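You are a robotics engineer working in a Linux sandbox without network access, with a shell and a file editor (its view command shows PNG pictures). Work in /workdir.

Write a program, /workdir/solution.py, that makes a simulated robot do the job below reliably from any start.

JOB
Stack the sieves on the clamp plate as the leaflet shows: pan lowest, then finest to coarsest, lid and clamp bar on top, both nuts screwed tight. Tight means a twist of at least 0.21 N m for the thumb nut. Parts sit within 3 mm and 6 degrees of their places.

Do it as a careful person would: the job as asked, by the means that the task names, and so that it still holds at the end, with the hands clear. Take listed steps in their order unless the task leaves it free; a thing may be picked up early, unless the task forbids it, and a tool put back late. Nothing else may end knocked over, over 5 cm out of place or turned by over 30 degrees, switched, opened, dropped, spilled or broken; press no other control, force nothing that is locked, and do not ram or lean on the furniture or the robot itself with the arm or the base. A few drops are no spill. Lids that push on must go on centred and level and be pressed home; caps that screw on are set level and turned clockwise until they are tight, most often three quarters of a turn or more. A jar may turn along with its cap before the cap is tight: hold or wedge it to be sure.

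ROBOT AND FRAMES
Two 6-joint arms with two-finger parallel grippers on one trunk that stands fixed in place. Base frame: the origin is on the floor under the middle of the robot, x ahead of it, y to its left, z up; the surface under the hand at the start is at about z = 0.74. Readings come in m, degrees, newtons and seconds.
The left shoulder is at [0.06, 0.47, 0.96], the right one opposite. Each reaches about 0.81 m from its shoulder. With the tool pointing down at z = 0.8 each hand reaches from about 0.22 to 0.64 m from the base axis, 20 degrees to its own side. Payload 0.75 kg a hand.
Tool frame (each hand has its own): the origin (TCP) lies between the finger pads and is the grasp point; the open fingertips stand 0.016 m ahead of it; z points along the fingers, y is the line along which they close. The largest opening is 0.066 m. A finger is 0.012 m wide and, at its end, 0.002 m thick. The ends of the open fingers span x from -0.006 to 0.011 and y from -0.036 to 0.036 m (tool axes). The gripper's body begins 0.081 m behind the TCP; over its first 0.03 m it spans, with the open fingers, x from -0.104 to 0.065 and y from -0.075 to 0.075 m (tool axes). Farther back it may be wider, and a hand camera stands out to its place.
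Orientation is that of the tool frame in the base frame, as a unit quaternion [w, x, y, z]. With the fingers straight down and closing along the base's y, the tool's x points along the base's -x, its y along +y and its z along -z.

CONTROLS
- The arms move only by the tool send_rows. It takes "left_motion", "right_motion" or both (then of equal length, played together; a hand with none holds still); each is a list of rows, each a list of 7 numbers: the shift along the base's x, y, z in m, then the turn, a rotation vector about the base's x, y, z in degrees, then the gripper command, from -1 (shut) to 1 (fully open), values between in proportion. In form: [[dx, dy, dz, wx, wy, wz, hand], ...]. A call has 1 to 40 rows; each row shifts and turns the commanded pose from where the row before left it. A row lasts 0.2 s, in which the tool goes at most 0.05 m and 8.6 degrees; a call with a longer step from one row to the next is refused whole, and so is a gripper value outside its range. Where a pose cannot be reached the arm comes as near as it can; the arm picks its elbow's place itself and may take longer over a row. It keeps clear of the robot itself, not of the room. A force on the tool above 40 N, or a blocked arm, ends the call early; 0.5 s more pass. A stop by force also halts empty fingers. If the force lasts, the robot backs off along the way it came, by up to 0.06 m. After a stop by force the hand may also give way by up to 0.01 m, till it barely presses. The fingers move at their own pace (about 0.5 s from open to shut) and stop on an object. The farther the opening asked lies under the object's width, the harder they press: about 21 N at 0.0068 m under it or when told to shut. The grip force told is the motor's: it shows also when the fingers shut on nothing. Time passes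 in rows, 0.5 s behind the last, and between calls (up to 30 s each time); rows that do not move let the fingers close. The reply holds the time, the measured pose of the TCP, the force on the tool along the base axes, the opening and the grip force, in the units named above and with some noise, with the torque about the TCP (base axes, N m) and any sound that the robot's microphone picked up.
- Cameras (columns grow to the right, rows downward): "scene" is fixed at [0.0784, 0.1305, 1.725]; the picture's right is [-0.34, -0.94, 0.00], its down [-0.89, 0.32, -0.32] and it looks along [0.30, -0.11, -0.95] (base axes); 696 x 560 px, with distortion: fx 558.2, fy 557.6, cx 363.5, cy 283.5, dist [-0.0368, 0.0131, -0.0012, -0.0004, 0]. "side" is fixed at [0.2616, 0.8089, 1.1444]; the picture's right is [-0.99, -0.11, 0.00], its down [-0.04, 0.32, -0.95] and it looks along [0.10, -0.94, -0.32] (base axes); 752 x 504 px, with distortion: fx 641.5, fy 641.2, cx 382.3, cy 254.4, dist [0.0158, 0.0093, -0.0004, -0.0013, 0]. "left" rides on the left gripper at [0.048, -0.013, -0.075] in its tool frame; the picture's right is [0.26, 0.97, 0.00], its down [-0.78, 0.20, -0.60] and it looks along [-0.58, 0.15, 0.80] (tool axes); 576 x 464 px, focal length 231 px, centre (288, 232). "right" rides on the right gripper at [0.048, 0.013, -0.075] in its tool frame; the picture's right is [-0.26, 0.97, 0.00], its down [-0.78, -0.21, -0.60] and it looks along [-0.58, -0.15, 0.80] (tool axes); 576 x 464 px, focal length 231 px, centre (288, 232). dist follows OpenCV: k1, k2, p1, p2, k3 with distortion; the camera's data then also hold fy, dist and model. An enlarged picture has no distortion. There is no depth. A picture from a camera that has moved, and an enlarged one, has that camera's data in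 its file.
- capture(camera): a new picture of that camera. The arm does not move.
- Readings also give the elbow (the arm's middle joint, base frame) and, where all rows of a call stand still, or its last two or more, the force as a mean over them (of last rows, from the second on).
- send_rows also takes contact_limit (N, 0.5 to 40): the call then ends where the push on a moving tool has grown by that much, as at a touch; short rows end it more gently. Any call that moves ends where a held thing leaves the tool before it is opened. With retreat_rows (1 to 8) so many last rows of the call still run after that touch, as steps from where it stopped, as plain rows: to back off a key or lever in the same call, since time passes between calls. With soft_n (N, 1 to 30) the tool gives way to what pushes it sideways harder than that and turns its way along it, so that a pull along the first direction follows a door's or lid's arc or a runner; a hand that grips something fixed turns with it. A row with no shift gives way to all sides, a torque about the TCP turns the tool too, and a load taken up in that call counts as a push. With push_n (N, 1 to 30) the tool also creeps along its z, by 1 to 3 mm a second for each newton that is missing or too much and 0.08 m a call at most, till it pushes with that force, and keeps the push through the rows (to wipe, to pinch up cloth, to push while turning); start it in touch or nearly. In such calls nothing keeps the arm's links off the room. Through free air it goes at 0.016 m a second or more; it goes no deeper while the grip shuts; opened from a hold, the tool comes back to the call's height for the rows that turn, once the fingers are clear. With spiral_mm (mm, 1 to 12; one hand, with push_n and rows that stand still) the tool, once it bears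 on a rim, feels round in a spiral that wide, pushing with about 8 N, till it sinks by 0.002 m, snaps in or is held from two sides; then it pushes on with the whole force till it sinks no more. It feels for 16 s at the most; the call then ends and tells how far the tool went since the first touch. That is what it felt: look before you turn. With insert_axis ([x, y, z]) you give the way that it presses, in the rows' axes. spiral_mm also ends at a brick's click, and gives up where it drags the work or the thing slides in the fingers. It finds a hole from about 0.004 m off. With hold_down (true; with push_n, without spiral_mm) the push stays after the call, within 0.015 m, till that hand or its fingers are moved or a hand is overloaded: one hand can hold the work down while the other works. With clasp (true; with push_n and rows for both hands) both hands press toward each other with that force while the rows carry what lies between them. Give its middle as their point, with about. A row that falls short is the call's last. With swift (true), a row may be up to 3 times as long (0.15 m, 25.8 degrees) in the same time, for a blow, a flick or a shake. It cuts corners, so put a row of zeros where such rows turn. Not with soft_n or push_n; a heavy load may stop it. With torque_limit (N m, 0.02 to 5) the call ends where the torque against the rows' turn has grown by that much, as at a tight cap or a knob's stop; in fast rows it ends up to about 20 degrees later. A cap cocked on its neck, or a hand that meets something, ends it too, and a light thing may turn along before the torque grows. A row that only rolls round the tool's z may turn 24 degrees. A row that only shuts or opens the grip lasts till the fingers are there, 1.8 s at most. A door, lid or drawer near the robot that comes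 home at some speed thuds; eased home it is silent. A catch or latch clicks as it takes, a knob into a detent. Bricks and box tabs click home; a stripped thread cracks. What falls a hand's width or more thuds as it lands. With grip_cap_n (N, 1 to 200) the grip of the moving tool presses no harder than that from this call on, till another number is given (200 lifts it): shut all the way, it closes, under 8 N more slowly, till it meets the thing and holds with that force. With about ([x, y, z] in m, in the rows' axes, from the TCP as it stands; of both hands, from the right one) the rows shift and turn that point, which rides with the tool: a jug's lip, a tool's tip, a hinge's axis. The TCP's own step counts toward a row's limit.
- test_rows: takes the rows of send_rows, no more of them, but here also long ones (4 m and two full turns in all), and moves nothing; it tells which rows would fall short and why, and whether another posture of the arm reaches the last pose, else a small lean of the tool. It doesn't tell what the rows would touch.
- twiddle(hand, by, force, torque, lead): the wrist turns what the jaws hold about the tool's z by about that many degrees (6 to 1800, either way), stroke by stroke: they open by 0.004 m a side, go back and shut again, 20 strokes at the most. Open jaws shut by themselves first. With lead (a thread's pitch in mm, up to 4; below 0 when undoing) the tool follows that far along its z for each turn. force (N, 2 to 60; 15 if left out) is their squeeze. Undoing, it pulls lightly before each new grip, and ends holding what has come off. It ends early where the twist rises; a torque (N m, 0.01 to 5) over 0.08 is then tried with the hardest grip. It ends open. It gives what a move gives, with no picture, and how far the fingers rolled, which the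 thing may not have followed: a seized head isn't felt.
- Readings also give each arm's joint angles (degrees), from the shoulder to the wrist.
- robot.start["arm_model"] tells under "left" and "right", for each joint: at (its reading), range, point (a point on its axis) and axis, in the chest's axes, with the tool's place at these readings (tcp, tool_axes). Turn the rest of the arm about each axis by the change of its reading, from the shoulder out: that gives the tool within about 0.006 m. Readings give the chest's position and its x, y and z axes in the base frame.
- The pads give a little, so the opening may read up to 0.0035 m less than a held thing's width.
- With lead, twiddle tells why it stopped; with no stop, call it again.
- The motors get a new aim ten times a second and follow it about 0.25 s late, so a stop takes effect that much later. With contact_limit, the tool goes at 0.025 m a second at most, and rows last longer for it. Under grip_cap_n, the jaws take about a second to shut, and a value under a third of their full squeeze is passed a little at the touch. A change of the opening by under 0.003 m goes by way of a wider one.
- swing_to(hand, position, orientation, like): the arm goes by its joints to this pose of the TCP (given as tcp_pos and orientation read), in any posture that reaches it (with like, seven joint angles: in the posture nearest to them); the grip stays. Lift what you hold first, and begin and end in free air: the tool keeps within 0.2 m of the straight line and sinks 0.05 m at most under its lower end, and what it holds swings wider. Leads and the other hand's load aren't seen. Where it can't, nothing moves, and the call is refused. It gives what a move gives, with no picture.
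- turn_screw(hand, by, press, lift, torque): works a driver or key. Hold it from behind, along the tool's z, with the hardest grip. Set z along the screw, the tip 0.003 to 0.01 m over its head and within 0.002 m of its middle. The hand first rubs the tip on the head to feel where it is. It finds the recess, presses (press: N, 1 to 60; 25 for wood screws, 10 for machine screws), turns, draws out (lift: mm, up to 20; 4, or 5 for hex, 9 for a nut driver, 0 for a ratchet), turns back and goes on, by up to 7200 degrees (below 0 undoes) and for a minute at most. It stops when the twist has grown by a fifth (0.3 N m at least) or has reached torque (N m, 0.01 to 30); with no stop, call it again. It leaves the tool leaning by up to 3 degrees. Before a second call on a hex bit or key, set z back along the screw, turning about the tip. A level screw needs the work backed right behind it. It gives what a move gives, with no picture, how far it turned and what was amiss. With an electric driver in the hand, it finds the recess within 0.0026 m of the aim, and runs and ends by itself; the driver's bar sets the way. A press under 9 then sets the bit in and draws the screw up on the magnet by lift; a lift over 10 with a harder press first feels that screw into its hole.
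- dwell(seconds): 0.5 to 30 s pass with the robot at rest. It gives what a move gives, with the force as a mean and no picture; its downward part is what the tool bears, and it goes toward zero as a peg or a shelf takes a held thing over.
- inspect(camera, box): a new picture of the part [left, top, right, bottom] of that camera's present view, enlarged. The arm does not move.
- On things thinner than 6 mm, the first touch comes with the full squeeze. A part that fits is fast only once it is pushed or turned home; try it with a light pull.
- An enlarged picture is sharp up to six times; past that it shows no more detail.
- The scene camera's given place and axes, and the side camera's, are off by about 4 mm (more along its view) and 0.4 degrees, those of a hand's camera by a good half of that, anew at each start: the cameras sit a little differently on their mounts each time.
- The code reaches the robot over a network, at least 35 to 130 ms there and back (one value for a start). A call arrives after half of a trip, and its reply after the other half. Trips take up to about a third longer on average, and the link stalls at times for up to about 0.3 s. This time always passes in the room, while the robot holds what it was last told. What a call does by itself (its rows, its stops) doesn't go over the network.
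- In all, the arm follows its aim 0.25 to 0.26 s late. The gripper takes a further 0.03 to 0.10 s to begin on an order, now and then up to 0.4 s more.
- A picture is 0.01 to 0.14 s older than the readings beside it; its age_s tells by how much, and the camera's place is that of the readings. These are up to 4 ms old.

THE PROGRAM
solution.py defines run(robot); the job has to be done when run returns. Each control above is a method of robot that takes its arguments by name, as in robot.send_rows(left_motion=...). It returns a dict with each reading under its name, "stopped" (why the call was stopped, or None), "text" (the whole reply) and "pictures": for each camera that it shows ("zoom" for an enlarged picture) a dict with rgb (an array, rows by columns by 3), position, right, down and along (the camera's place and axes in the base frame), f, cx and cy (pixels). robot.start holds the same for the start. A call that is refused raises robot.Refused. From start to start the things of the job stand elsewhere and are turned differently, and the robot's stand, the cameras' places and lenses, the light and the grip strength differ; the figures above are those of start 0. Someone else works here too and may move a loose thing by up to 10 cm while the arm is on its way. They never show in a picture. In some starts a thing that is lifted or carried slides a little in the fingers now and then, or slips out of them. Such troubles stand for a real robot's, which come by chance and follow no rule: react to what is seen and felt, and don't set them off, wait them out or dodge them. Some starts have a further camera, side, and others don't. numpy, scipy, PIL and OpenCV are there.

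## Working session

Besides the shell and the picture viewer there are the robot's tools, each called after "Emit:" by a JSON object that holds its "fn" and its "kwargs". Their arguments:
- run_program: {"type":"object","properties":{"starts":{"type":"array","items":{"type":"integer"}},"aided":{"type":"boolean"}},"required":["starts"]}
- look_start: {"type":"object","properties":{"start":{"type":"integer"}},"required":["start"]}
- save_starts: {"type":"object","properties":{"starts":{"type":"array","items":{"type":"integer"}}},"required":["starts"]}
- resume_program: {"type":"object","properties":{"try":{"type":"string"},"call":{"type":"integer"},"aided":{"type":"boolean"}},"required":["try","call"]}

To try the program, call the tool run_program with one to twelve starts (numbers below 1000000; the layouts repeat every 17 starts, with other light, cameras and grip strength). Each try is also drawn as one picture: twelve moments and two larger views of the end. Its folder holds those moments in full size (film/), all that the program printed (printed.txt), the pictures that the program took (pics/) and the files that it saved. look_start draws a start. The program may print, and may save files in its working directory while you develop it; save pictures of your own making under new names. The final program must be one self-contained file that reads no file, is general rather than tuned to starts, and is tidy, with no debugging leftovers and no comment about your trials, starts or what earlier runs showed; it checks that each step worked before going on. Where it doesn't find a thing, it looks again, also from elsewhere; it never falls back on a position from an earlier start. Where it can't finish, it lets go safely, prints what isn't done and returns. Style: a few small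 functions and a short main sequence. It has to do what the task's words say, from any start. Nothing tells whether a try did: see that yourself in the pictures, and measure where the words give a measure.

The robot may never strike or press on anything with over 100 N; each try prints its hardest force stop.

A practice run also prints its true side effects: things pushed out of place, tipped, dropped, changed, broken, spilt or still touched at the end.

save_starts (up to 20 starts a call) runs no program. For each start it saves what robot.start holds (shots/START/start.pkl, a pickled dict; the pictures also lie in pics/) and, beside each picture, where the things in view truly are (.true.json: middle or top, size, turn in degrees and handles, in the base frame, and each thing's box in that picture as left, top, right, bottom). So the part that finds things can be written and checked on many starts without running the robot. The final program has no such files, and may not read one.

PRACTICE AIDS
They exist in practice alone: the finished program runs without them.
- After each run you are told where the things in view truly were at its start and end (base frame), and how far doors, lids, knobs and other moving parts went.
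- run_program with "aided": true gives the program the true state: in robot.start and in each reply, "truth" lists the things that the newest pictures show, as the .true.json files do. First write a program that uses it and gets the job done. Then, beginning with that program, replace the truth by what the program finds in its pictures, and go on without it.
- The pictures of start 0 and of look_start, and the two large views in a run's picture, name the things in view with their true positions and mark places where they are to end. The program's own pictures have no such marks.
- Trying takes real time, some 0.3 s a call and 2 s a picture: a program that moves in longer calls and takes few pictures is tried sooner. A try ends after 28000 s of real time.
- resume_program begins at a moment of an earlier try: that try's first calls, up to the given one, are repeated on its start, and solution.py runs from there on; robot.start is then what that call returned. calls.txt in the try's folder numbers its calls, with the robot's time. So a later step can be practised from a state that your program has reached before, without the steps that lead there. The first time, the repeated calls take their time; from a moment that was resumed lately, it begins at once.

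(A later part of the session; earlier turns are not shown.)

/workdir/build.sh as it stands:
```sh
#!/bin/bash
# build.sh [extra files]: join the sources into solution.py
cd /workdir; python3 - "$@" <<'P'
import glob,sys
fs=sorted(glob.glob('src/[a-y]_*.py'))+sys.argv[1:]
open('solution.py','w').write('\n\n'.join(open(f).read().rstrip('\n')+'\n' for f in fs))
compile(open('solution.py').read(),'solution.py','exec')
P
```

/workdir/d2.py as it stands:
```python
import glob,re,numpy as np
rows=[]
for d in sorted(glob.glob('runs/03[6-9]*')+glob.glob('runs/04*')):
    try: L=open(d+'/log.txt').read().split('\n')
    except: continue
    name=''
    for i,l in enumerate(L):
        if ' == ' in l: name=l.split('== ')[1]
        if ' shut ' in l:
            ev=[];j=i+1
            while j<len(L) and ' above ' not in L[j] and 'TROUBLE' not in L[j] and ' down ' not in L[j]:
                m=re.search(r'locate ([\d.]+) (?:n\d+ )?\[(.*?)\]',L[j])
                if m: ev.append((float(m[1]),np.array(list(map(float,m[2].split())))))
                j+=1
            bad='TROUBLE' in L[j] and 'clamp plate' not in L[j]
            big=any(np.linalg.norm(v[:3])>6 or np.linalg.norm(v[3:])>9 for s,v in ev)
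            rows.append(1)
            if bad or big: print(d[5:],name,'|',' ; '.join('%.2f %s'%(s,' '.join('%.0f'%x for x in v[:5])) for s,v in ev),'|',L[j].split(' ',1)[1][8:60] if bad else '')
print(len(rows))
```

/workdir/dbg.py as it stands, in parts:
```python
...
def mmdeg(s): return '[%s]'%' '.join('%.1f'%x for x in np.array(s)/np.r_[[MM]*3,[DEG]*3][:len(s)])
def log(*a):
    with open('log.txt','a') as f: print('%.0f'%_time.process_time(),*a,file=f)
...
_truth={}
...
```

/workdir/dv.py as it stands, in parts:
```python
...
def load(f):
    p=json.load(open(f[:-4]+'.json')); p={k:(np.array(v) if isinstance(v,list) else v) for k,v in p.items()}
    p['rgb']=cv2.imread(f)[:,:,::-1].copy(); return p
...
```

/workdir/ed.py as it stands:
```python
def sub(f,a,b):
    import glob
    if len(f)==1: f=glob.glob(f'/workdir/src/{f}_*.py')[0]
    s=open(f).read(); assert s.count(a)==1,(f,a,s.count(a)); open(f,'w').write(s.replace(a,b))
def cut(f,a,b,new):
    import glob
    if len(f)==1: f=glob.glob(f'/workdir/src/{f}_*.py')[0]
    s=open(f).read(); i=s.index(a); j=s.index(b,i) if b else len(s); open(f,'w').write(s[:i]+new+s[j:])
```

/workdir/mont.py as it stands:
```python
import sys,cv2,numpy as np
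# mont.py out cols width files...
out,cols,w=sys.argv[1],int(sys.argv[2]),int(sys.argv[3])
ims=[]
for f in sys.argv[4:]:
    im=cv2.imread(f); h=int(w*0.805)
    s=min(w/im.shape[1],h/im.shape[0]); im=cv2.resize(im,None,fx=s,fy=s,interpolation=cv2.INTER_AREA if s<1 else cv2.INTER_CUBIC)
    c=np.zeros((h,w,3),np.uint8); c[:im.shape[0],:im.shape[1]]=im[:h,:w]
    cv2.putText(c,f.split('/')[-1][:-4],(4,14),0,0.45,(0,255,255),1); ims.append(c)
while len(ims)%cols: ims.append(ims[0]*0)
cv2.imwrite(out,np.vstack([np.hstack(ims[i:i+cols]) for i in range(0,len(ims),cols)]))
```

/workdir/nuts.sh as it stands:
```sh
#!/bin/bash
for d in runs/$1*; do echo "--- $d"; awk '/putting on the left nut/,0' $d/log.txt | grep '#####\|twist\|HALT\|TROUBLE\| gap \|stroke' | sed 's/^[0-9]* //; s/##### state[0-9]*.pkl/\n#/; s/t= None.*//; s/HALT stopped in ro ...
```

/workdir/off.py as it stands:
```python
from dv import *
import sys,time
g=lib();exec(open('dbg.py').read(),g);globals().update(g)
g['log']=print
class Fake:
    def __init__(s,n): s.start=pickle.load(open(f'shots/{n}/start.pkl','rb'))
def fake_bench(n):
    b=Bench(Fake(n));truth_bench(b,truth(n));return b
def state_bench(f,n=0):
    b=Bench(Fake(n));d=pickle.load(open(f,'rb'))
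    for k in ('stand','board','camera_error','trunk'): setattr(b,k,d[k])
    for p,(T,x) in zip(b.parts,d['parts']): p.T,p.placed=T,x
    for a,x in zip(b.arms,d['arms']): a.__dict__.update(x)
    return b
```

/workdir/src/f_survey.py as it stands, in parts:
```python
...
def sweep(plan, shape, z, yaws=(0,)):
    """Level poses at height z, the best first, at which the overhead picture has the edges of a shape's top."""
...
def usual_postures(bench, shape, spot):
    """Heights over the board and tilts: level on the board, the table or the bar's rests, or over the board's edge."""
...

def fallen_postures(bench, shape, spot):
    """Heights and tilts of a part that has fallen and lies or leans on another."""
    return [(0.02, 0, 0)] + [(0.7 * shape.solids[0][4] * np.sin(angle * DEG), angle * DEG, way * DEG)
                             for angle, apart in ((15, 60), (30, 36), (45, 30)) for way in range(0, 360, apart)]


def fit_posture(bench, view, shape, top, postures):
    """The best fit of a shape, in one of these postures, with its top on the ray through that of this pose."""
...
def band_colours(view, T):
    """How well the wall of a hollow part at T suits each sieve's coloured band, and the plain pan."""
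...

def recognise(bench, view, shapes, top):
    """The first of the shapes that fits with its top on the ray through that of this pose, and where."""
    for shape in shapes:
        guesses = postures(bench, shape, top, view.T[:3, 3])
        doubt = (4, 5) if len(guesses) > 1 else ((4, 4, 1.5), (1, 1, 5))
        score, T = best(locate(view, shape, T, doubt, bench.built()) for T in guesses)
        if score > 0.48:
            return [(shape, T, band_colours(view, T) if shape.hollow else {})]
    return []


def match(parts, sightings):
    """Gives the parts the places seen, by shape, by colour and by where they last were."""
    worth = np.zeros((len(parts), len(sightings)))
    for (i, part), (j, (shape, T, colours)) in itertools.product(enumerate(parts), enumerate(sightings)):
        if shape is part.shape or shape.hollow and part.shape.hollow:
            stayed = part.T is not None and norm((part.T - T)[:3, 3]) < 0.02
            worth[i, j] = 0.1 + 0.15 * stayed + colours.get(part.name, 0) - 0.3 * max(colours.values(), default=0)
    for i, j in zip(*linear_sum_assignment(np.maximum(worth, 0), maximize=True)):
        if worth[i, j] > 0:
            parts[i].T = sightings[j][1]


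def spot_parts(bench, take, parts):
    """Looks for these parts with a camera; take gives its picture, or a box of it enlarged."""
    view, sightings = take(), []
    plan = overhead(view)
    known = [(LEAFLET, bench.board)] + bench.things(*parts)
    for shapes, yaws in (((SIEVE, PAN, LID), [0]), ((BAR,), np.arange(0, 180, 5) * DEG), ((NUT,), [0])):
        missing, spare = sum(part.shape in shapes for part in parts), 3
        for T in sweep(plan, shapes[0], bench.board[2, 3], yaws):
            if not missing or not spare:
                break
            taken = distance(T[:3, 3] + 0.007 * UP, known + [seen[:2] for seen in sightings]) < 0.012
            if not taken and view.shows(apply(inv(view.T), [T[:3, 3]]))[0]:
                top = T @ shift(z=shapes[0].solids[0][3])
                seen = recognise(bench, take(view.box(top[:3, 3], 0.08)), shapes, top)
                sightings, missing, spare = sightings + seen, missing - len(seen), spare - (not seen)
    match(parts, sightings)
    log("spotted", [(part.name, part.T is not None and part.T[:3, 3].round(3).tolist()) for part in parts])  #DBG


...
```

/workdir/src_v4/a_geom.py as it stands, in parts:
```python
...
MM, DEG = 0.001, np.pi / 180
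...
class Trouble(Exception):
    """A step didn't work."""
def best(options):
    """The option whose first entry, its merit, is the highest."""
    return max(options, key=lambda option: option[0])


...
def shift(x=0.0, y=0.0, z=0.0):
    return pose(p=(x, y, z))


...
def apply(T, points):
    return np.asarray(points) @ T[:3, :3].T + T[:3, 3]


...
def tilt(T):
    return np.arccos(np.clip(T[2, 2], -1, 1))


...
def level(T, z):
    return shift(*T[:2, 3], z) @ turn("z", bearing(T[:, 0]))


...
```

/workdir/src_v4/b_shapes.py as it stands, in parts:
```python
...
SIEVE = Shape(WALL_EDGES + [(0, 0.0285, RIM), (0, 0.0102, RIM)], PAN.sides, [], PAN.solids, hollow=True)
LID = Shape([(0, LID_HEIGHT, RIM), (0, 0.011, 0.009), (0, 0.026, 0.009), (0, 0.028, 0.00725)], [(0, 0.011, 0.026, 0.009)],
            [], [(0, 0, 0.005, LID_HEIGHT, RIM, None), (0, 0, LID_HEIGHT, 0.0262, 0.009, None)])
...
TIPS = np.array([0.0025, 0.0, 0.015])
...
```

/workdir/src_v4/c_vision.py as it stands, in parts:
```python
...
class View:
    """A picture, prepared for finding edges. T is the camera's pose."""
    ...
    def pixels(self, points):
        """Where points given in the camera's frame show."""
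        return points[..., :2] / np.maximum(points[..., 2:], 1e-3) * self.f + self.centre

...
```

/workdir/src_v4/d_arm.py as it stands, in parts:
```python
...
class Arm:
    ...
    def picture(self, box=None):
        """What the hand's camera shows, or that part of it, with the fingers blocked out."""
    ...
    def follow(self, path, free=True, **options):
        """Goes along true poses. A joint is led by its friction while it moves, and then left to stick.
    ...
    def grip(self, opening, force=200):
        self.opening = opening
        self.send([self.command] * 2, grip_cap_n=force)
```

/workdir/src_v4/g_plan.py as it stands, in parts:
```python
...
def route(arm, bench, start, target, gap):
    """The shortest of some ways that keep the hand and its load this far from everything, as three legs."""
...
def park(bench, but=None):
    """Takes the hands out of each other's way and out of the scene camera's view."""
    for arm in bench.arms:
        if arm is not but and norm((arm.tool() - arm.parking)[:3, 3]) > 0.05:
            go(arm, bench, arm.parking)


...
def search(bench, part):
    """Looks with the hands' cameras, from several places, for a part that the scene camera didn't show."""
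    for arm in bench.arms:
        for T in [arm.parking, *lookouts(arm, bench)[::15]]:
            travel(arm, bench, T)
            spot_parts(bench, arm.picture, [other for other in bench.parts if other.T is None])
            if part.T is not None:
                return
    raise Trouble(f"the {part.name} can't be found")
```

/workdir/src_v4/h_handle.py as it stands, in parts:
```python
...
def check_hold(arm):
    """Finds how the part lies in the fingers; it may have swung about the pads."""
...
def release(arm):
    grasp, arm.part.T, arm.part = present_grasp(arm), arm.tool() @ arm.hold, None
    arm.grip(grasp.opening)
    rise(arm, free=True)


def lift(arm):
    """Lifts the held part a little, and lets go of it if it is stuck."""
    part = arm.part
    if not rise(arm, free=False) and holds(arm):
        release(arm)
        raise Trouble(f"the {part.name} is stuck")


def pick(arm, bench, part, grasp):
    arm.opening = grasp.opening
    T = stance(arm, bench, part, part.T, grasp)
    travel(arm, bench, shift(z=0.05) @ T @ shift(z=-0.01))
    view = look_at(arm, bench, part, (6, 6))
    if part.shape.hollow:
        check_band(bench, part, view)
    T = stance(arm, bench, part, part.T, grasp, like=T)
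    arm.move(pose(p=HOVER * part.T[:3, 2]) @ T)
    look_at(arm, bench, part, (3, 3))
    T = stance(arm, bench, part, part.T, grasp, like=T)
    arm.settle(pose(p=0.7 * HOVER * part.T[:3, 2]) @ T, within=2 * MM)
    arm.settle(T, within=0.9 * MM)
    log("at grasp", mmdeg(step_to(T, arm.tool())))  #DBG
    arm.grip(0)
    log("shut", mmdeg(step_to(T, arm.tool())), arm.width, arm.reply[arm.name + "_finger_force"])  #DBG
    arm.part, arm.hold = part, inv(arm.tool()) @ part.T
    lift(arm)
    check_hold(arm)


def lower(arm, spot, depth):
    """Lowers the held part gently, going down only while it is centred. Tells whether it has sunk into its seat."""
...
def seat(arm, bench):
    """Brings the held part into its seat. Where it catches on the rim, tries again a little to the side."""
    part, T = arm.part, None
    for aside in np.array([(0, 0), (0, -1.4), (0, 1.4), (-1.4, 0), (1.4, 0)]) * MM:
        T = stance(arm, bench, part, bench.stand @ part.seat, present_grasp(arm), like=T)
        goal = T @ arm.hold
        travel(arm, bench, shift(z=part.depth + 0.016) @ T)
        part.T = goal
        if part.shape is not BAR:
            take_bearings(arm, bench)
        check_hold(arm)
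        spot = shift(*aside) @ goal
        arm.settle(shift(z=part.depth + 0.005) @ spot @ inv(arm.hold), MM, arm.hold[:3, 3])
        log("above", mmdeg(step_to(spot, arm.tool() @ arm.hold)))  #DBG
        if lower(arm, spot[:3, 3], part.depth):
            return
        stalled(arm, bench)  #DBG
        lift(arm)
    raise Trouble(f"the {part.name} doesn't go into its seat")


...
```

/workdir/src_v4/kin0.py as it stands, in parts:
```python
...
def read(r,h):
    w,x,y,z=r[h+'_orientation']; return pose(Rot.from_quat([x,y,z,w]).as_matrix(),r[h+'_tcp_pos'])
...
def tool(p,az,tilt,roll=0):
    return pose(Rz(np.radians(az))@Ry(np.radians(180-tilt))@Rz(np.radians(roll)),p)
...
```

```bash
cd /workdir; python3 - <<'P'
from ed import *
sub('f','''def fallen_postures(bench, shape, spot):''','''def fallen_postures(shape):''')
cut('f','def recognise','def match','''def recognise(bench, view, shapes, top):
    """Which of the shapes, if any, has its top on the ray through that of this pose, where, and its colours."""
    usual = [(shape, usual_postures(bench, shape, top[:3, 3])) for shape in shapes]
    fits = []
    for shape, postures in usual + [(shape, fallen_postures(shape)) for shape in shapes]:
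        fits.append((*fit_posture(bench, view, shape, top, postures), shape))
        if fits[-1][0] > 0.58:
            break
    score, T, shape = best(fits)
    return [(shape, T, band_colours(view, T) if shape.hollow else {})] if score > 0.48 else []


''')
sub('f','''        missing, spare = sum(part.shape in shapes for part in parts), 3
        for T in sweep(plan, shapes[0], bench.board[2, 3], yaws):''','''        wanted = [shape for shape in shapes if any(part.shape is shape for part in parts)]
        missing, spare = sum(part.shape in shapes for part in parts), 3
        for T in sweep(plan, shapes[0], bench.board[2, 3], yaws):''')
sub('f','''0.08)), shapes, top)''','''0.08)), wanted, top)''')
sub('g','''            if part.T is not None:
                return
    raise Trouble(f"the {part.name} can't be found")''','''            if part.T is not None:
                return
    part.T = bench.stand @ part.seat  # The last place to look: it may have fallen onto the stack.''')
sub('h','''    arm.part, arm.hold = part, inv(arm.tool()) @ part.T
    lift(arm)
    check_hold(arm)
''','''    hold = inv(arm.tool()) @ part.T
    arm.part, arm.hold = part, hold
    lift(arm)
    check_hold(arm)
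    log("slid", mmdeg(apply(inv(arm.hold), TIPS) - apply(inv(hold), TIPS)))  #DBG
    if apply(inv(arm.hold) - inv(hold), TIPS)[2] > 6 * MM:
        lower(arm, part.T[:3, 3], 0.009)
        release(arm)
        raise Trouble(f"the {part.name} has slid to the fingers' ends")
''')
P
cat > d4.py <<'P'
from off import *
import time
g['show']=lambda *a,**k:None
g['log']=lambda *a:None
import dv
run='runs/043_start143'
b=state_bench(run+'/state279.pkl')
import os
print(sorted(f for f in os.listdir(run+'/pics') if f.endswith('png') and 298<int(f[:3])<312))
v=View(dv.load(run+'/pics/307_zoom.png')); v.T[2,3]+=b.camera_error
for k in (306,307,308):
  try: v=View(dv.load(run+'/pics/%d_zoom.png'%k))
  except: continue
  v.T[2,3]+=b.camera_error
  t=time.time(); r=recognise(b,v,[SIEVE,LID],shift(.433,.020,.782)); print(k,time.time()-t)
  for s,T,c in r: print(s is SIEVE,apply(T,(0,0,.016)),tilt(T)/DEG,T[:3,2],c)
P
python3 d4.py
```

```text
['300_left.png', '301_left.png']Traceback (most recent call last):
  File "/workdir/d4.py", line 10, in <module>
    v=View(dv.load(run+'/pics/307_zoom.png')); v.T[2,3]+=b.camera_error
           ~~~~~~~^^^^^^^^^^^^^^^^^^^^^^^^^^
  File "/workdir/dv.py", line 4, in load
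    p=json.load(open(f[:-4]+'.json')); p={k:(np.array(v) if isinstance(v,list) else v) for k,v in p.items()}
                ~~~~^^^^^^^^^^^^^^^^
FileNotFoundError: [Errno 2] No such file or directory: 'runs/043_start143/pics/307_zoom.json'
```

```bash
cd /workdir; ls runs/043_start143/pics | grep png | awk -F_ '$1>270 && $1<330' | tr '\n' ' '; sed -n 296,312p runs/043_start143/calls.txt | tr '\n' ';'; du -sh runs/043_start143/pics runs; ls runs/043_start143/pics | tail -3
```

```text
280_right.png 284_scene.png 285_zoom.png 288_left.png 290_left.png 295_left.png 300_left.png 301_left.png 318_left.png 323_scene.png 324_zoom.png 327_right.png 329_right.png 296 539.9 s capture;297 543.2 s send_rows;298 546.5 s send_rows;299 547.7 s send_rows;300 554.5 s send_rows;301 555.8 s send_rows;302 555.9 s capture;303 556.1 s inspect;304 557.0 s capture;305 557.4 s inspect;306 558.5 s inspect;307 559.8 s inspect;308 562.5 s inspect;309 563.4 s inspect;310 564.5 s inspect;311 565.7 s inspect;312 566.5 s inspect;58M	runs/043_start143/pics
5.3G	runs
427_side.png
428_zoom.json
428_zoom.png
```

```bash
cd /workdir; ls runs/043_start143/pics | grep png | awk -F_ '$1>328 && $1<356' | tr '\n' ' '; sed -i 's/^v=View.*$//; s/(306,307,308)/(343,344,345)/; s/^print(sorted.*//' d4.py; python3 d4.py; df -h /workdir | tail -1
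```

```text
329_right.png 336_right.png 343_scene.png 344_zoom.png 345_scene.png 346_zoom.png 347_zoom.png 348_zoom.png 349_zoom.png 350_zoom.png 351_zoom.png 352_zoom.png 353_zoom.png 344 0.7496016025543213
True [0.43 0.02 0.77] 0.6144071043402474 [-0.01 -0.01  1.  ] {'pan': np.float64(0.2), 'finest sieve': np.float64(0.0), 'fine sieve': np.float64(0.0), 'medium sieve': np.float64(0.0), 'coarse sieve': np.float64(0.0), 'coarsest sieve': np.float64(0.0)}
/dev/vda        252G  7.1G   75G   9% /
```

```bash
cd /workdir; python3 - <<'P'
from ed import *
cut('f','def recognise','def match','''def recognise(bench, view, parts, top):
    """Whether one of these parts has its top on the ray through that of this pose: its shape, pose and colours."""
    for shape in dict.fromkeys(part.shape for part in sorted(parts, key=lambda part: part.shape is not SIEVE)):
        score, T = fit_posture(bench, view, shape, top, usual_postures(bench, shape, top[:3, 3]))
        if any(part.slips for part in parts):
            other_score, other = fit_posture(bench, view, shape, top, fallen_postures(shape))
            score, T = best([(score, T), (other_score - 0.04, other)])
        if score > 0.48:
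            return [(shape, T, band_colours(view, T) if shape.hollow else {})]
    return []


''')
sub('f','''        wanted = [shape for shape in shapes if any(part.shape is shape for part in parts)]
        missing, spare = sum(part.shape in shapes for part in parts), 3
''','''        wanted = [part for part in parts if part.shape in shapes]
        missing, spare = len(wanted), 3
''')
P
cat > d4.py <<'P'
from off import *
import time,dv,os,glob
from multiprocessing import Pool
g['show']=lambda *a,**k:None
g['log']=lambda *a:None
def cmp(b,v,shape,top):
    s,T=fit_posture(b,v,shape,top,usual_postures(b,shape,top[:3,3]));s2,T2=fit_posture(b,v,shape,top,fallen_postures(shape))
    return '%.2f/%2.0f %.2f/%2.0f dz%3.0f%s'%(s,tilt(T)/DEG,s2,tilt(T2)/DEG,(T2-T)[2,3]/MM,' !!' if s2-.04>s else ''),T2
def one(run):
    st=sorted(glob.glob(run+'/state*.pkl'),key=lambda f:int(f.split('state')[1][:-4]))[1]
    b=state_bench(st);out=[]
    for f in sorted(glob.glob(run+'/pics/0[012]?_zoom.png'))[1:]:
        v=View(dv.load(f)); v.T[2,3]+=b.camera_error
        p=min(b.parts,key=lambda p:norm(v.pixels(apply(inv(v.T),p.T[:3,3]))-v.size/2) if p.T is not None else 1e9)
        top=level(p.T@shift(z=p.shape.solids[0][3]),(p.T@shift(z=p.shape.solids[0][3]))[2,3])
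        out.append(p.name[:7]+' '+cmp(b,v,p.shape,top)[0])
    return run[-3:]+' '+' | '.join(out)
run='runs/043_start143'
b=state_bench(run+'/state279.pkl')
v=View(dv.load(run+'/pics/347_zoom.png')); v.T[2,3]+=b.camera_error
t=time.time();r,T=cmp(b,v,SIEVE,shift(.433,.020,.782));print(r,(apply(T,(0,0,.016))*1000),time.time()-t,band_colours(v,T))
with Pool(2) as p:
    for r in p.imap(one,['runs/043_start%d'%k for k in (137,145,146,147)]): print(r)
P
python3 d4.py
```

```text
0.46/ 1 0.77/28 dz  9 !! [431.84  21.26 773.83] 6.815709352493286 {'pan': np.float64(-0.6333333333333333), 'finest sieve': np.float64(0.0), 'fine sieve': np.float64(0.0), 'medium sieve': np.float64(0.0), 'coarse sieve': np.float64(0.8333333333333334), 'coarsest sieve': np.float64(0.003205128205128205)}
137 fine si 0.69/ 0 0.68/ 0 dz  1 | coarses 0.78/ 0 0.78/ 0 dz  2 | pan 0.75/ 0 0.75/ 0 dz  2 | coarse  0.73/ 0 0.71/ 0 dz  2 | finest  0.80/ 1 0.81/ 1 dz  2 | medium  0.68/12 0.68/12 dz  3 | lid 0.79/ 1 0.80/ 0 dz  6 | clamp b 0.66/ 1 0.75/ 2 dz 10 !! | left nu 0.86/15 0.86/16 dz  6 | right n 0.60/ 3 0.58/ 4 dz 11
145 pan 0.75/ 0 0.76/ 1 dz -1 | coarses 0.70/ 0 0.71/ 1 dz -1 | coarse  0.74/ 0 0.75/ 0 dz -2 | medium  0.74/ 1 0.75/ 0 dz -2 | fine si 0.77/ 0 0.78/ 0 dz  1 | finest  0.74/10 0.74/10 dz  2 | lid 0.82/ 0 0.85/ 0 dz -1 | clamp b 0.82/ 2 0.83/ 2 dz -6 | left nu 0.69/ 1 0.74/ 7 dz -1 !! | right n 0.93/47 0.88/48 dz  8
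146 medium  0.73/ 1 0.71/ 1 dz  1 | coarses 0.76/ 1 0.76/ 1 dz -0 | pan 0.73/ 1 0.72/ 1 dz  0 | finest  0.72/ 0 0.72/ 0 dz  1 | coarse  0.76/ 0 0.76/ 1 dz -0 | fine si 0.75/16 0.75/16 dz  1 | lid 0.73/11 0.72/11 dz  9 | clamp b 0.77/ 1 0.77/ 2 dz -1 | left nu 0.72/ 2 0.72/ 1 dz  4 | right n 0.64/18 0.65/18 dz 10
147 pan 0.79/ 1 0.79/ 1 dz  1 | medium  0.67/ 1 0.67/ 3 dz -2 | coarse  0.75/ 0 0.74/ 1 dz  0 | coarses 0.75/ 1 0.76/ 0 dz -1 | finest  0.74/ 1 0.74/ 1 dz -0 | fine si 0.79/ 1 0.79/ 1 dz  1 | lid 0.70/ 3 0.62/ 5 dz 14 | clamp b 0.69/ 1 0.74/ 5 dz -3 !! | left nu 0.75/ 0 0.84/ 9 dz -2 !! | right n 0.73/15 0.71/15 dz  7
```

```bash
cd /workdir; python3 - <<'P'
from ed import *
cut('f','def recognise','def match','''def recognise(bench, view, shapes, top, fallen):
    """The first of the shapes that fits with its top on the ray through that of this pose, and where."""
    for shape in shapes:
        score, T = fit_posture(bench, view, shape, top, usual_postures(bench, shape, top[:3, 3]))
        if fallen:
            odd_score, odd = fit_posture(bench, view, shape, top, fallen_postures(shape))
            score, T = best([(score, T), (odd_score - 0.08, odd)])
        if score > 0.48:
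            return [(shape, T, band_colours(view, T) if shape.hollow else {})]
    return []


''')
sub('f','''        missing, spare = len(wanted), 3
''','''        kinds = [shape for shape in shapes if any(part.shape is shape for part in wanted)]
        missing, spare, fallen = len(wanted), 3, any(part.slips for part in wanted)
''')
sub('f','''0.08)), wanted, top)''','''0.08)), kinds, top, fallen)''')
sub('h','''        goal = T @ arm.hold
''','''        goal = T @ arm.hold
        if "DROP" in globals(): drop_test(arm, bench, shift(z=part.depth + 0.016) @ T)  #DBG
''')
P
cat partial.py; cat > drop.py <<'P'
DROP=0.6
_dropped=set()
def drop_test(arm,bench,target):
    if arm.part.name in _dropped: return
    _dropped.add(arm.part.name)
    rng=np.random.default_rng(int(abs(bench.stand[0,3])*1e9)+len(_dropped))
    if rng.random()>DROP: return
    park(bench,but=arm)
    legs=route(arm,bench,arm.tool(),target,0.014)
    if not legs: return
    path=np.concatenate(legs)
    if len(path)<4: return
    k=rng.integers(3,len(path)+1);o=arm.opening
    arm.follow(path[:k-2]); log('DROPPING',arm.part.name,k,len(path),(arm.tool()@arm.hold)[:3,3].round(3).tolist())
    arm.opening=arm.width+0.004
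    try: arm.follow(path[k-2:k])
    finally: arm.grip(0)
    bench.picture()
    log('LANDED',[(t['name'],np.round(np.array(t['centre'])-bench.stand[:3,3],3).tolist(),t.get('tilt')) for t in _truth.get('now') or [] if 'centre' in t and (arm.part.name in t['name'] or 'nut' in arm.part.name and 'nut' in t['name'])])
    raise Trouble('test drop')
P
./build.sh dbg.py partial.py drop.py; cat > fin.py <<'P'
import sys,glob,numpy as np
for d in sorted(sum([glob.glob(f'runs/{a}*') for a in sys.argv[1:]],[])):
    L=[l for l in open(d+'/log.txt') if 'FINAL scene' in l]
    if not L: continue
    T=eval(L[0].split('FINAL scene')[1]);pl=np.array([c for n,c,t in T if 'plate' in n][0])
    print(d[-3:],pl,' '.join('%s %.1f/%s'%(n[:4] if 'sieve ' not in n else n[6:],1000*np.linalg.norm((np.array(c)-pl)[:2]),t) for n,c,t in T if not any(w in n for w in('plate','board','leaf'))))
P
python3 fin.py 043; for s in 149 150 145; do grep -B7 -A1 "TROUBLE \(some\|the.*sit\|the pan isn't where\)" runs/043_start$s/log.txt | cut -c1-150; done
```

```text
PARTIAL=1
92 band 146 [0.   0.   0.   0.   0.61] -1.5803528
93 d112 locate 0.73 n242 [0.2 -0.2 -0.1 0.5 0.2 0.0] ERR coarse [2.0 7.3 0.5] tilt 0.2/0
93 at grasp [-0.2 -0.1 0.7 -0.1 -0.2 -0.1]
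93 shut [0.3 0.9 0.8 -0.1 -0.3 -0.1] 0.0037 30.0
93 d113 locate 0.68 n145 [-0.1 -2.3 1.4 -5.1 -1.8 -0.0] ERR coarse [1.4 7.0 0.5] tilt 5.3/4
95 d114 sight 0.82 n42 [-0.2 0.1 -1.0 -0.1 0.0 0.0] vague 0.77 sag [0.4 -0.0 0.2 0.0 -0.0 -0.0]
96 d115 locate 0.72 n179 [5.0 -7.7 -0.5 -8.0 -4.8 0.0] ERR coarse [1.2 7.1 1.2] tilt 8.4/7
96 TROUBLE something is in the left hand's way attempt>put_on>place>seat>settle>trim
96 down [-0.0 1.2 12.3]
--
109 down [-0.4 0.2 4.1]
109 down [-0.5 -0.9 5.1]
109 down [1.5 0.9 3.9]
109 down [0.8 1.3 1.6]
109 down [-0.8 1.0 -0.1]
109 d138 locate 0.59 n301 [0.9 -1.6 2.9 -3.7 -2.2 0.1] ERR coarse [2.4 8.3 -0.2] tilt 4.9/6
109 left [0.1 -0.6 2.8] 4.9
109 TROUBLE the coarsest sieve doesn't sit properly attempt>put_on>place
111 d139 locate 0.80 n375 [-0.1 0.1 0.0 0.1 -0.2 0.1]
105 down [0.8 0.8 4.9]
105 down [0.4 0.3 3.6]
105 down [-0.5 1.6 1.1]
105 down [-3.0 2.5 0.9]
105 start thread 20
105 d112 locate 0.85 n202 [-1.5 -1.2 -0.8 -0.4 0.4 -0.0] ERR thumb  [0.1 1.6 0.0] tilt 0.1/0
105 left [-3.6 1.1 -0.1] 0.1
105 TROUBLE the left nut doesn't sit properly attempt>put_on>place
107 d113 locate 0.69 n356 [-1.8 1.1 0.0 -0.0 -0.7 1.7]
44 ##### state68.pkl putting on the pan t= None 23:58:54
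45 d039 locate 0.78 n415 [-0.0 0.0 0.0 -0.0 -0.1 -0.0]
45 stand moved 0.004845121220673488
45 == pan 1.98 right 45
47 d040 locate 0.71 n263 [0.4 0.5 0.9 0.3 -0.9 -0.0] ERR sieve  [1.8 3.2 0.2] tilt 0.9/0
47 band 264 [0. 0. 0. 0. 0.] None
47 d041 locate 0.23 n202 [2.4 2.3 10.3 -8.5 1.2 -0.1] ERR sieve  [-11.4 -78.1 10.3] tilt 8.1/0
47 TROUBLE the pan isn't where it was attempt>put_on>place>fetch>pick>look_at
49 d042 locate 0.78 n415 [0.0 -0.0 -0.0 -0.0 -0.1 0.0]Traceback (most recent call last):
  File "/workdir/fin.py", line 5, in <module>
    T=eval(L[0].split('FINAL scene')[1]);pl=np.array([c for n,c,t in T if 'plate' in n][0])
                                                     ~~~~~~~~~~~~~~~~~~~~~~~~~~~~~~~~~~^^^
IndexError: list index out of range
```

```bash
cd /workdir; sed -i "s/pl=np.array(\[c for n,c,t in T if 'plate' in n\]\[0\])/pl=np.mean([c for n,c,t in T if 'nut' in n] or [[0,0,0]],0)/; s/'FINAL scene' in l/'FINAL' in l/; s/L\[0\].split('FINAL scene')\[1\])/L[-1][L[-1].index('['):])/" fin.py; python3 fin.py 043; sed -i "s/if bad or big:/if re.search(r'(sieve|pan) .* (5.|60)\$',name):/" d2.py; python3 d2.py | cut -c1-150
```

```text
137 [ 0.489 -0.044  0.95 ] pan 0.0/0 fine 0.0/0 fine 0.0/0 medi 1.0/0 coar 0.0/0 coar 1.0/0 lid 1.0/0 clam 1.4/0 thum 54.0/0 thum 54.0/0
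143 [ 0.362  -0.1965  0.753 ] pan 266.9/0 fine 266.2/0 fine 267.6/0 medi 267.6/0 coar 222.6/28 coar 483.2/0 lid 556.8/15 clam 207.6/0 thum 74.0/0 thum 74.0/0
144 [0.539 0.004 0.95 ] pan 0.0/0 fine 1.0/0 fine 1.4/0 medi 1.0/0 coar 1.0/0 coar 1.4/0 lid 1.0/0 clam 1.4/0 thum 54.1/0 thum 54.1/0
145 [ 0.488 -0.044  0.95 ] pan 1.0/0 fine 1.4/0 fine 0.0/0 medi 1.0/0 coar 0.0/0 coar 0.0/0 lid 0.0/0 clam 1.0/0 thum 54.0/0 thum 54.0/0
146 [ 0.487 -0.043  0.95 ] pan 0.0/0 fine 1.0/0 fine 0.0/0 medi 0.0/0 coar 1.0/0 coar 1.0/0 lid 1.4/0 clam 1.0/0 thum 54.0/0 thum 54.0/0
147 [ 0.4905 -0.043   0.95  ] pan 0.5/0 fine 0.5/0 fine 0.5/0 medi 0.5/0 coar 0.5/0 coar 0.5/0 lid 0.5/0 clam 1.8/0 thum 54.1/0 thum 54.1/0
148 [ 0.536 -0.144  0.95 ] pan 1.0/0 fine 0.0/0 fine 1.0/0 medi 1.4/0 coar 1.4/0 coar 1.0/0 lid 2.0/0 clam 1.0/0 thum 54.0/0 thum 54.0/0
149 [ 0.538 -0.093  0.95 ] pan 0.0/0 fine 1.0/0 fine 1.4/0 medi 1.4/0 coar 2.2/0 coar 3.2/0 lid 3.2/0 clam 1.0/0 thum 54.0/0 thum 54.0/0
150 [0.5355 0.006  0.95  ] pan 0.5/0 fine 0.5/0 fine 0.5/0 medi 0.5/0 coar 0.5/0 coar 0.5/0 lid 0.5/0 clam 0.5/0 thum 54.0/0 thum 54.0/0
151 [0.489 0.006 0.95 ] pan 1.0/0 fine 1.0/0 fine 1.4/0 medi 1.0/0 coar 1.0/0 coar 1.4/0 lid 1.4/0 clam 1.0/0 thum 54.0/0 thum 54.0/0
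152 [0.488 0.005 0.95 ] pan 0.0/0 fine 1.4/0 fine 1.0/0 medi 1.0/0 coar 1.0/0 coar 0.0/0 lid 0.0/0 clam 0.0/0 thum 54.0/0 thum 54.0/0
153 [ 0.4885 -0.044   0.95  ] pan 1.1/0 fine 1.1/0 fine 0.5/0 medi 0.5/0 coar 1.1/0 coar 1.8/0 lid 1.8/0 clam 1.1/0 thum 54.0/0 thum 54.0/0
038_start30 coarsest sieve 1.85 left 55 | 0.72 1 -1 2 -3 -2 ; 0.71 0 0 -1 1 1 | 
039_start26 finest sieve 2.01 left 50 | 0.73 1 -1 1 1 -4 ; 0.72 0 0 -0 0 0 | 
039_start32 pan 1.68 right 50 |  | the pan isn't in the fingers as it should be attempt
040_start109 pan 1.12 left 50 | 0.61 1 0 -6 0 1 | 
040_start109 pan 1.12 left 50 | 0.67 1 1 1 0 -1 ; 0.73 -1 0 -0 -1 1 | 
041_start114 medium sieve 1.48 right 50 | 0.70 1 -1 -1 -1 1 | 
041_start114 medium sieve 1.48 right 50 | 0.70 2 2 1 0 -2 ; 0.72 0 -0 -0 -0 0 | 
041_start115 coarsest sieve 1.84 left 60 | 0.61 -0 -2 1 -4 -1 ; 0.69 3 -3 -0 -3 -3 | 
041_start125 coarsest sieve 1.94 left 50 | 0.64 -0 -2 1 -1 0 ; 0.64 1 -2 -0 -2 -1 | 
041_start126 pan 1.12 left 50 | 0.62 0 -0 1 -0 1 | 
041_start126 pan 1.12 left 50 | 0.65 -1 1 2 -0 -0 ; 0.68 1 -0 -1 -1 0 | 
042_start131 coarsest sieve 0.88 right 60 | 0.63 2 -2 1 -1 -0 | 
042_start131 coarsest sieve 0.88 right 60 | 0.74 0 1 -2 1 1 ; 0.79 -0 0 -0 1 0 | 
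042_start132 coarsest sieve 1.82 left 60 | 0.64 -1 -2 2 -6 -1 | stopped in row 8 (left hand): the held thing left th
042_start142 coarsest sieve 1.95 left 50 | 0.71 0 -4 -0 -6 -0 ; 0.68 0 -1 -0 -0 -0 | 
043_start143 pan 1.13 left 50 | 0.61 1 1 -0 0 -0 | 
043_start143 pan 1.13 left 50 | 0.70 1 0 1 2 -1 ; 0.68 -2 -0 0 -1 1 | 
043_start149 coarsest sieve 1.84 left 60 | 0.68 -0 -2 1 -5 -2 ; 0.72 5 -8 -0 -8 -5 | something is in the left hand's way attempt>put_on>p
043_start151 pan 1.92 right 50 | 0.72 -1 -0 0 -0 -0 ; 0.71 5 1 -1 1 -4 | 
707
```

```bash
cd /workdir; cat > fin2.py <<'P'
import sys,glob,re,numpy as np
np.set_printoptions(precision=1,suppress=True)
for d in sorted(sum([glob.glob(f'runs/{a}*') for a in sys.argv[1:]],[])):
    L=open(d+'/log.txt').read().split('\n')
    F=[l for l in L if 'FINAL' in l];e=''
    if F:
        T=eval(F[-1][F[-1].index('['):]);pl=np.mean([c for n,c,t in T if 'nut' in n],0);e=[(np.array(c)-pl)[:2]*1000 for n,c,t in T if 'lid' in n][0]
    print(d[-3:],' '.join('(%s %s)'%tuple(re.search(r'\[(.*?)\]',l)[1].split()[:2]) for l in L if re.match(r'\d+ left \[',l))[:120],'FINAL lid',e)
P
python3 fin2.py 042 043; awk '/putting on the coarsest/,/putting on the left nut/' runs/043_start149/log.txt | grep "down\|left \[\|above\|####" | cut -d' ' -f2- | tr '\n' ' ' | sed 's/down //g' | cut -c1-2500
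```

```text
131 (-0.2 -0.8) (-0.1 0.1) (0.7 1.1) (-0.4 1.0) (-0.5 0.6) (0.7 0.6) (0.7 0.2) (0.3 -0.6) (0.6 0.1) (0.1 -0.0) FINAL lid 
132 (-0.0 -0.7) (-0.5 -0.3) (-1.5 -0.2) (-0.8 0.7) (-2.7 -0.7) (-2.0 -1.6) (0.3 0.0) (-1.2 -1.0) (-0.8 0.3) (1.3 -0.3) FINAL lid 
133 (1.0 0.2) (-0.5 0.2) (-0.4 -0.1) (-0.3 0.1) (-2.0 1.2) (-0.3 0.5) (-0.5 0.6) (-1.2 0.8) (-0.8 -0.0) (0.3 0.1) FINAL lid 
134 (0.7 0.2) (-0.7 -0.6) (-0.1 -0.1) (-1.5 1.6) (1.3 -0.6) (-0.3 0.6) (2.3 -1.9) (-1.1 0.2) (-0.4 -0.4) (-0.7 -0.1) FINAL lid 
135 (0.6 0.1) (-1.1 -0.1) (0.2 0.4) (-0.7 -0.1) (-1.7 -1.3) (1.2 -0.1) (0.3 0.5) (-0.7 0.7) (0.3 -1.3) (1.0 0.6) FINAL lid 
136 (0.3 0.0) (0.5 0.9) (-0.8 0.3) (0.4 -0.2) (-1.3 0.1) (-2.4 0.9) (-1.5 0.8) (-0.8 -0.8) (-0.4 -0.1) (0.5 0.2) FINAL lid 
137 (1.1 0.0) (-0.3 1.1) (-0.8 -0.2) (-0.2 0.6) (-0.4 -0.7) (0.3 1.8) (-0.3 -1.1) (0.4 -0.0) FINAL lid 
138 (0.8 0.2) (0.7 -0.3) (-0.0 -0.4) (-0.9 0.2) (-0.4 0.8) (-0.2 -0.6) (1.1 0.3) (-0.7 1.0) (-0.5 0.0) (1.1 -0.0) FINAL lid 
139 (0.2 -0.7) (0.7 0.4) (0.5 -0.5) (-1.0 -0.1) (-0.0 0.6) (-1.7 1.4) (0.7 -0.5) (-0.3 -0.1) (-0.3 0.3) (1.6 -0.3) FINAL lid 
140 (0.1 0.3) (-0.8 -0.7) (-0.5 0.3) (-1.8 0.3) (0.2 0.2) (-0.6 0.6) (-0.9 1.4) (-0.3 -0.4) (-0.7 0.5) (1.4 0.2) FINAL lid 
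141 (0.9 0.7) (0.6 0.7) (0.3 0.2) (-1.5 0.9) (-0.3 0.2) (-2.0 1.5) (1.1 -1.5) (-0.4 -0.5) (0.0 -0.2) (0.4 0.1) FINAL lid 
142 (1.4 0.4) (-0.0 -0.6) (0.0 1.7) (-0.9 1.0) (0.9 0.2) (0.7 -0.7) (0.5 -2.0) (0.7 0.1) (-0.0 0.7) (1.2 0.2) FINAL lid 
137 (0.9 0.2) (-0.1 -0.8) (-0.9 -0.2) (0.6 -0.6) (1.0 0.8) (-0.2 -0.2) (-0.2 -0.7) (-0.0 -0.5) (0.1 0.1) (1.5 0.8) FINAL lid [0. 1.]
143 (1.2 -0.2) (0.0 -0.2) (1.1 -0.3) (0.8 0.2) FINAL lid [195.  521.5]
144 (0.2 0.4) (-0.3 -0.7) (0.6 0.2) (-0.6 0.5) (0.1 -1.3) (-1.7 0.6) (-1.0 0.5) (0.4 0.2) (-1.8 1.1) (1.0 0.2) FINAL lid [0. 1.]
145 (0.9 0.3) (-0.7 -0.7) (0.5 1.0) (-0.9 -0.4) (0.1 -0.8) (-1.7 2.1) (0.1 0.1) (-0.1 0.4) (0.6 0.2) (1.1 -0.4) FINAL lid [0. 0.]
146 (0.1 -0.0) (-0.3 0.1) (0.3 0.6) (-0.1 0.5) (-1.4 -0.4) (-1.1 0.6) (1.8 -1.8) (-0.3 0.6) (-1.2 0.2) (0.4 -0.2) FINAL lid [ 1. -1.]
147 (0.6 -0.0) (0.0 0.3) (0.1 1.0) (-1.1 -0.5) (-0.2 0.6) (1.2 -0.4) (-0.3 0.5) (-0.1 -1.2) (0.4 -0.2) (0.4 -0.6) FINAL lid [0.5 0. ]
148 (-0.1 -0.1) (-0.1 0.8) (-0.1 0.7) (-0.3 0.7) (1.1 0.7) (1.7 1.4) (-0.6 0.1) (0.8 -0.7) (-1.6 0.4) (0.1 -0.7) FINAL lid [2. 0.]
149 (0.4 0.3) (0.3 0.6) (-1.0 -0.5) (0.0 1.4) (-0.8 -1.3) (0.1 -0.6) (-0.7 -0.1) (0.8 0.4) (-0.4 1.2) (-2.7 1.2) (0.7 -0.6) FINAL lid [3. 1.]
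150 (0.3 -0.0) (-0.0 -0.7) (1.0 0.3) (-0.4 0.1) (-0.8 0.2) (0.8 0.6) (0.3 -1.1) (0.7 0.9) (-3.6 1.1) (0.5 -0.3) FINAL lid [0.5 0. ]
151 (0.7 0.7) (-0.6 -0.4) (1.3 -1.5) (-1.0 1.2) (-0.7 0.2) (1.8 -2.0) (1.0 0.1) (0.1 -0.2) (0.1 -0.2) (0.8 -0.2) FINAL lid [-1.  1.]
152 (0.6 -0.0) (-0.2 -0.4) (-0.4 -0.3) (-0.5 0.2) (0.5 1.1) (0.4 -0.3) (1.6 -0.0) (-1.2 -1.1) (0.1 -0.3) (1.1 0.6) FINAL lid [0. 0.]
153 (0.3 0.2) (0.1 0.5) (-1.1 -1.1) (-0.2 -0.8) (-0.2 -0.5) (-0.5 -1.4) (-1.2 0.8) (-1.0 -0.4) (-1.0 0.4) (0.7 -0.2) FINAL lid [ 1.5 -1. ]
##### state274.pkl putting on the coarsest sieve t= None 00:07:10 [-0.0 1.2 12.3] [-1.4 1.3 8.2] [0.6 -1.1 8.1] [0.5 -0.3 3.9] [0.6 -0.5 3.8] [1.0 -1.2 2.9] [1.1 -1.9 2.3] [0.9 -1.7 2.1] [0.8 -1.5 2.0] above [0.8 0.5 13.5 0.0 -0.1 -0.1] [0.8 0.5 13.5] [1.1 0.7 10.3] [2.0 1.0 10.2] [-0.5 0.2 8.6] [-0.6 -0.3 6.5] [-0.0 -0.1 6.5] [-1.4 0.2 3.4] [-2.1 -0.5 3.3] [-1.1 -0.1 4.3] [-0.4 0.2 4.1] [-0.5 -0.9 5.1] [1.5 0.9 3.9] [0.8 1.3 1.6] [-0.8 1.0 -0.1] left [0.1 -0.6 2.8] 4.9 above [0.5 -0.3 12.0 0.2 -0.1 -0.1] [0.5 -0.3 12.0] [-0.5 -0.6 6.5] [-1.0 -0.0 5.8] [-1.8 -0.6 3.0] [0.0 0.5 0.2] left [-0.7 -0.1 -0.0] 0.6 ##### state418.pkl putting on the lid t= None 00:16:33 [0.7 0.9 12.0] [3.1 -0.7 11.2] [-1.0 0.4 8.9] [1.1 -1.2 7.8] [0.7 -1.9 5.4] [-1.8 2.1 1.8] [0.9 -1.5 0.9] above [0.6 0.7 10.1 0.1 0.1 -0.1] [0.6 0.7 10.1] [-0.6 -0.2 7.0] [0.2 -0.1 3.5] [0.8 0.3 2.9] [1.0 0.7 1.2] [0.8 0.6 1.1] [1.5 0.9 0.7] left [0.8 0.4 -0.1] 0.5 ##### state479.pkl putting on the clamp bar t= None 00:19:27 above [0.3 0.4 23.5 -0.1 -0.0 0.3] [0.3 0.4 23.5] [-0.4 0.0 21.3] [0.2 -0.0 21.2] [-0.9 -0.6 19.5] [1.3 0.0 19.2] [1.4 0.0 19.2] [0.8 -0.2 19.3] [0.8 -0.0 19.1] [0.0 0.0 19.3] above [0.4 -0.5 23.7 -0.0 -0.2 0.1] [0.4 -0.5 23.7] [-0.9 -0.6 23.9] [1.2 0.2 22.7] [0.2 0.2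 20.0] [0.1 0.2 19.5] [0.0 0.1 19.5] [-0.1 0.0 19.5] [-1.0 -0.4 19.5] [0.5 -0.1 19.6] above [0.5 -0.2 25.4 0.1 -0.1 -0.0] [0.5 -0.2 25.4] [-0.1 -0.3 20.8] [0.3 0.0 18.1] [-0.0 -0.3 15.9] [0.1 0.6 12.3] [-0.9 -0.2 8.0] [-1.1 -0.0 5.5] [-0.6 -0.1 5.4] [-0.6 -0.3 3.9] [-0.4 -0.1 3.9] [-0.2 -0.1 3.1] [0.9 0.7 2.9] [0.2 0.1 2.6] left [-0.4 1.2 -1.4] 0.2 ##### state552.pkl putting on the left nut t= None 00:23:11 
```

```bash
cd /workdir; python3 mont.py /tmp/m.png 2 800 runs/043_start149/end*.jpg; ./nuts.sh 043_start149 | sed 's/twist 0.22//g' | cut -c1-500
```

```text
--- runs/043_start149

#  left nut  stroke right 17 45.0 [-0.9 0.4 6.4]7.5 [-2.1 -1.0 5.5]6.7 [-2.2 -1.0 4.8]5.8 [-1.9 -0.8 4.4]5.0 [-1.7 -0.5 3.2]4.2 [-1.5 -0.3 2.6]3.3 [-1.6 -0.1 1.8]2.5 [-1.3 -0.0 1.3]1.7 
#  right nut t= 1363.1 00:45:10 stroke right 26 35. [-0.0 -0.1 7.1]7.4 [0.5 -0.7 5.4]6.1 [0.5 -0.7 4.7]4.8 [0.8 -0.7 3.1]3.5 [0.9 -0.6 1.7]2.2 [0.7 0.1 0.5]0.9 
# snugging the right nut  stroke right 26 35.  [0.6 0.1 0.7]0.9  [0.8 0.3 0.6]0.9  [1.2 0.2 0.5]0.9  [1.3 0.1 0.3]0.9  [1.7 0.3 -0.0]0.9  [1.9 -0.1 -0.1]0.9  [1.9 -0.0 -0.3]0.9  [2.8 -0.1 -0.5]0.9  [2.5 0.0 -0.9]0.9  T3 [2.4 0.1 -0.6]0.9 
# tightening the left nut  stroke right 15 40.0  [0.4 0.4 1.2]1.1  [1.0 0.3 0.7]1.1  [0.6 0.2 0.6]1.1  [0.9 0.4 0.4]1.1  [0.6 0.4 0.4]1.1  [0.6 0.3 0.0]1.1  [0.6 0.4 0.1]1.1  [0.9 0.6 -0.3]1.1  T6 [0.3 0.6 -0.1]1.1 twist 0.28 [0.6 0.6 -0.3]1.1 twist 0.28 [0.8 0.5 -0.5]1.1 twist 0.28 [1.0 0.8 -0.4]1.1 twist 0.28 T2 [0.3 0.8 -0.3]1.1 twist 0.34 [0.7 0.8 -0.5]1.1 twist 0.34 T3 [0.3 0.7 -0.2]1.1 
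# tightening the right nut  stroke right 25 35.  T3 [-0.3 0.2 -0.4]0.9 twist 0.28 T3 [-0.1 0.2 -0.4]0.9 twist 0.34 T3 [-0.3 0.4 -0.5]0.9 
# end  
```

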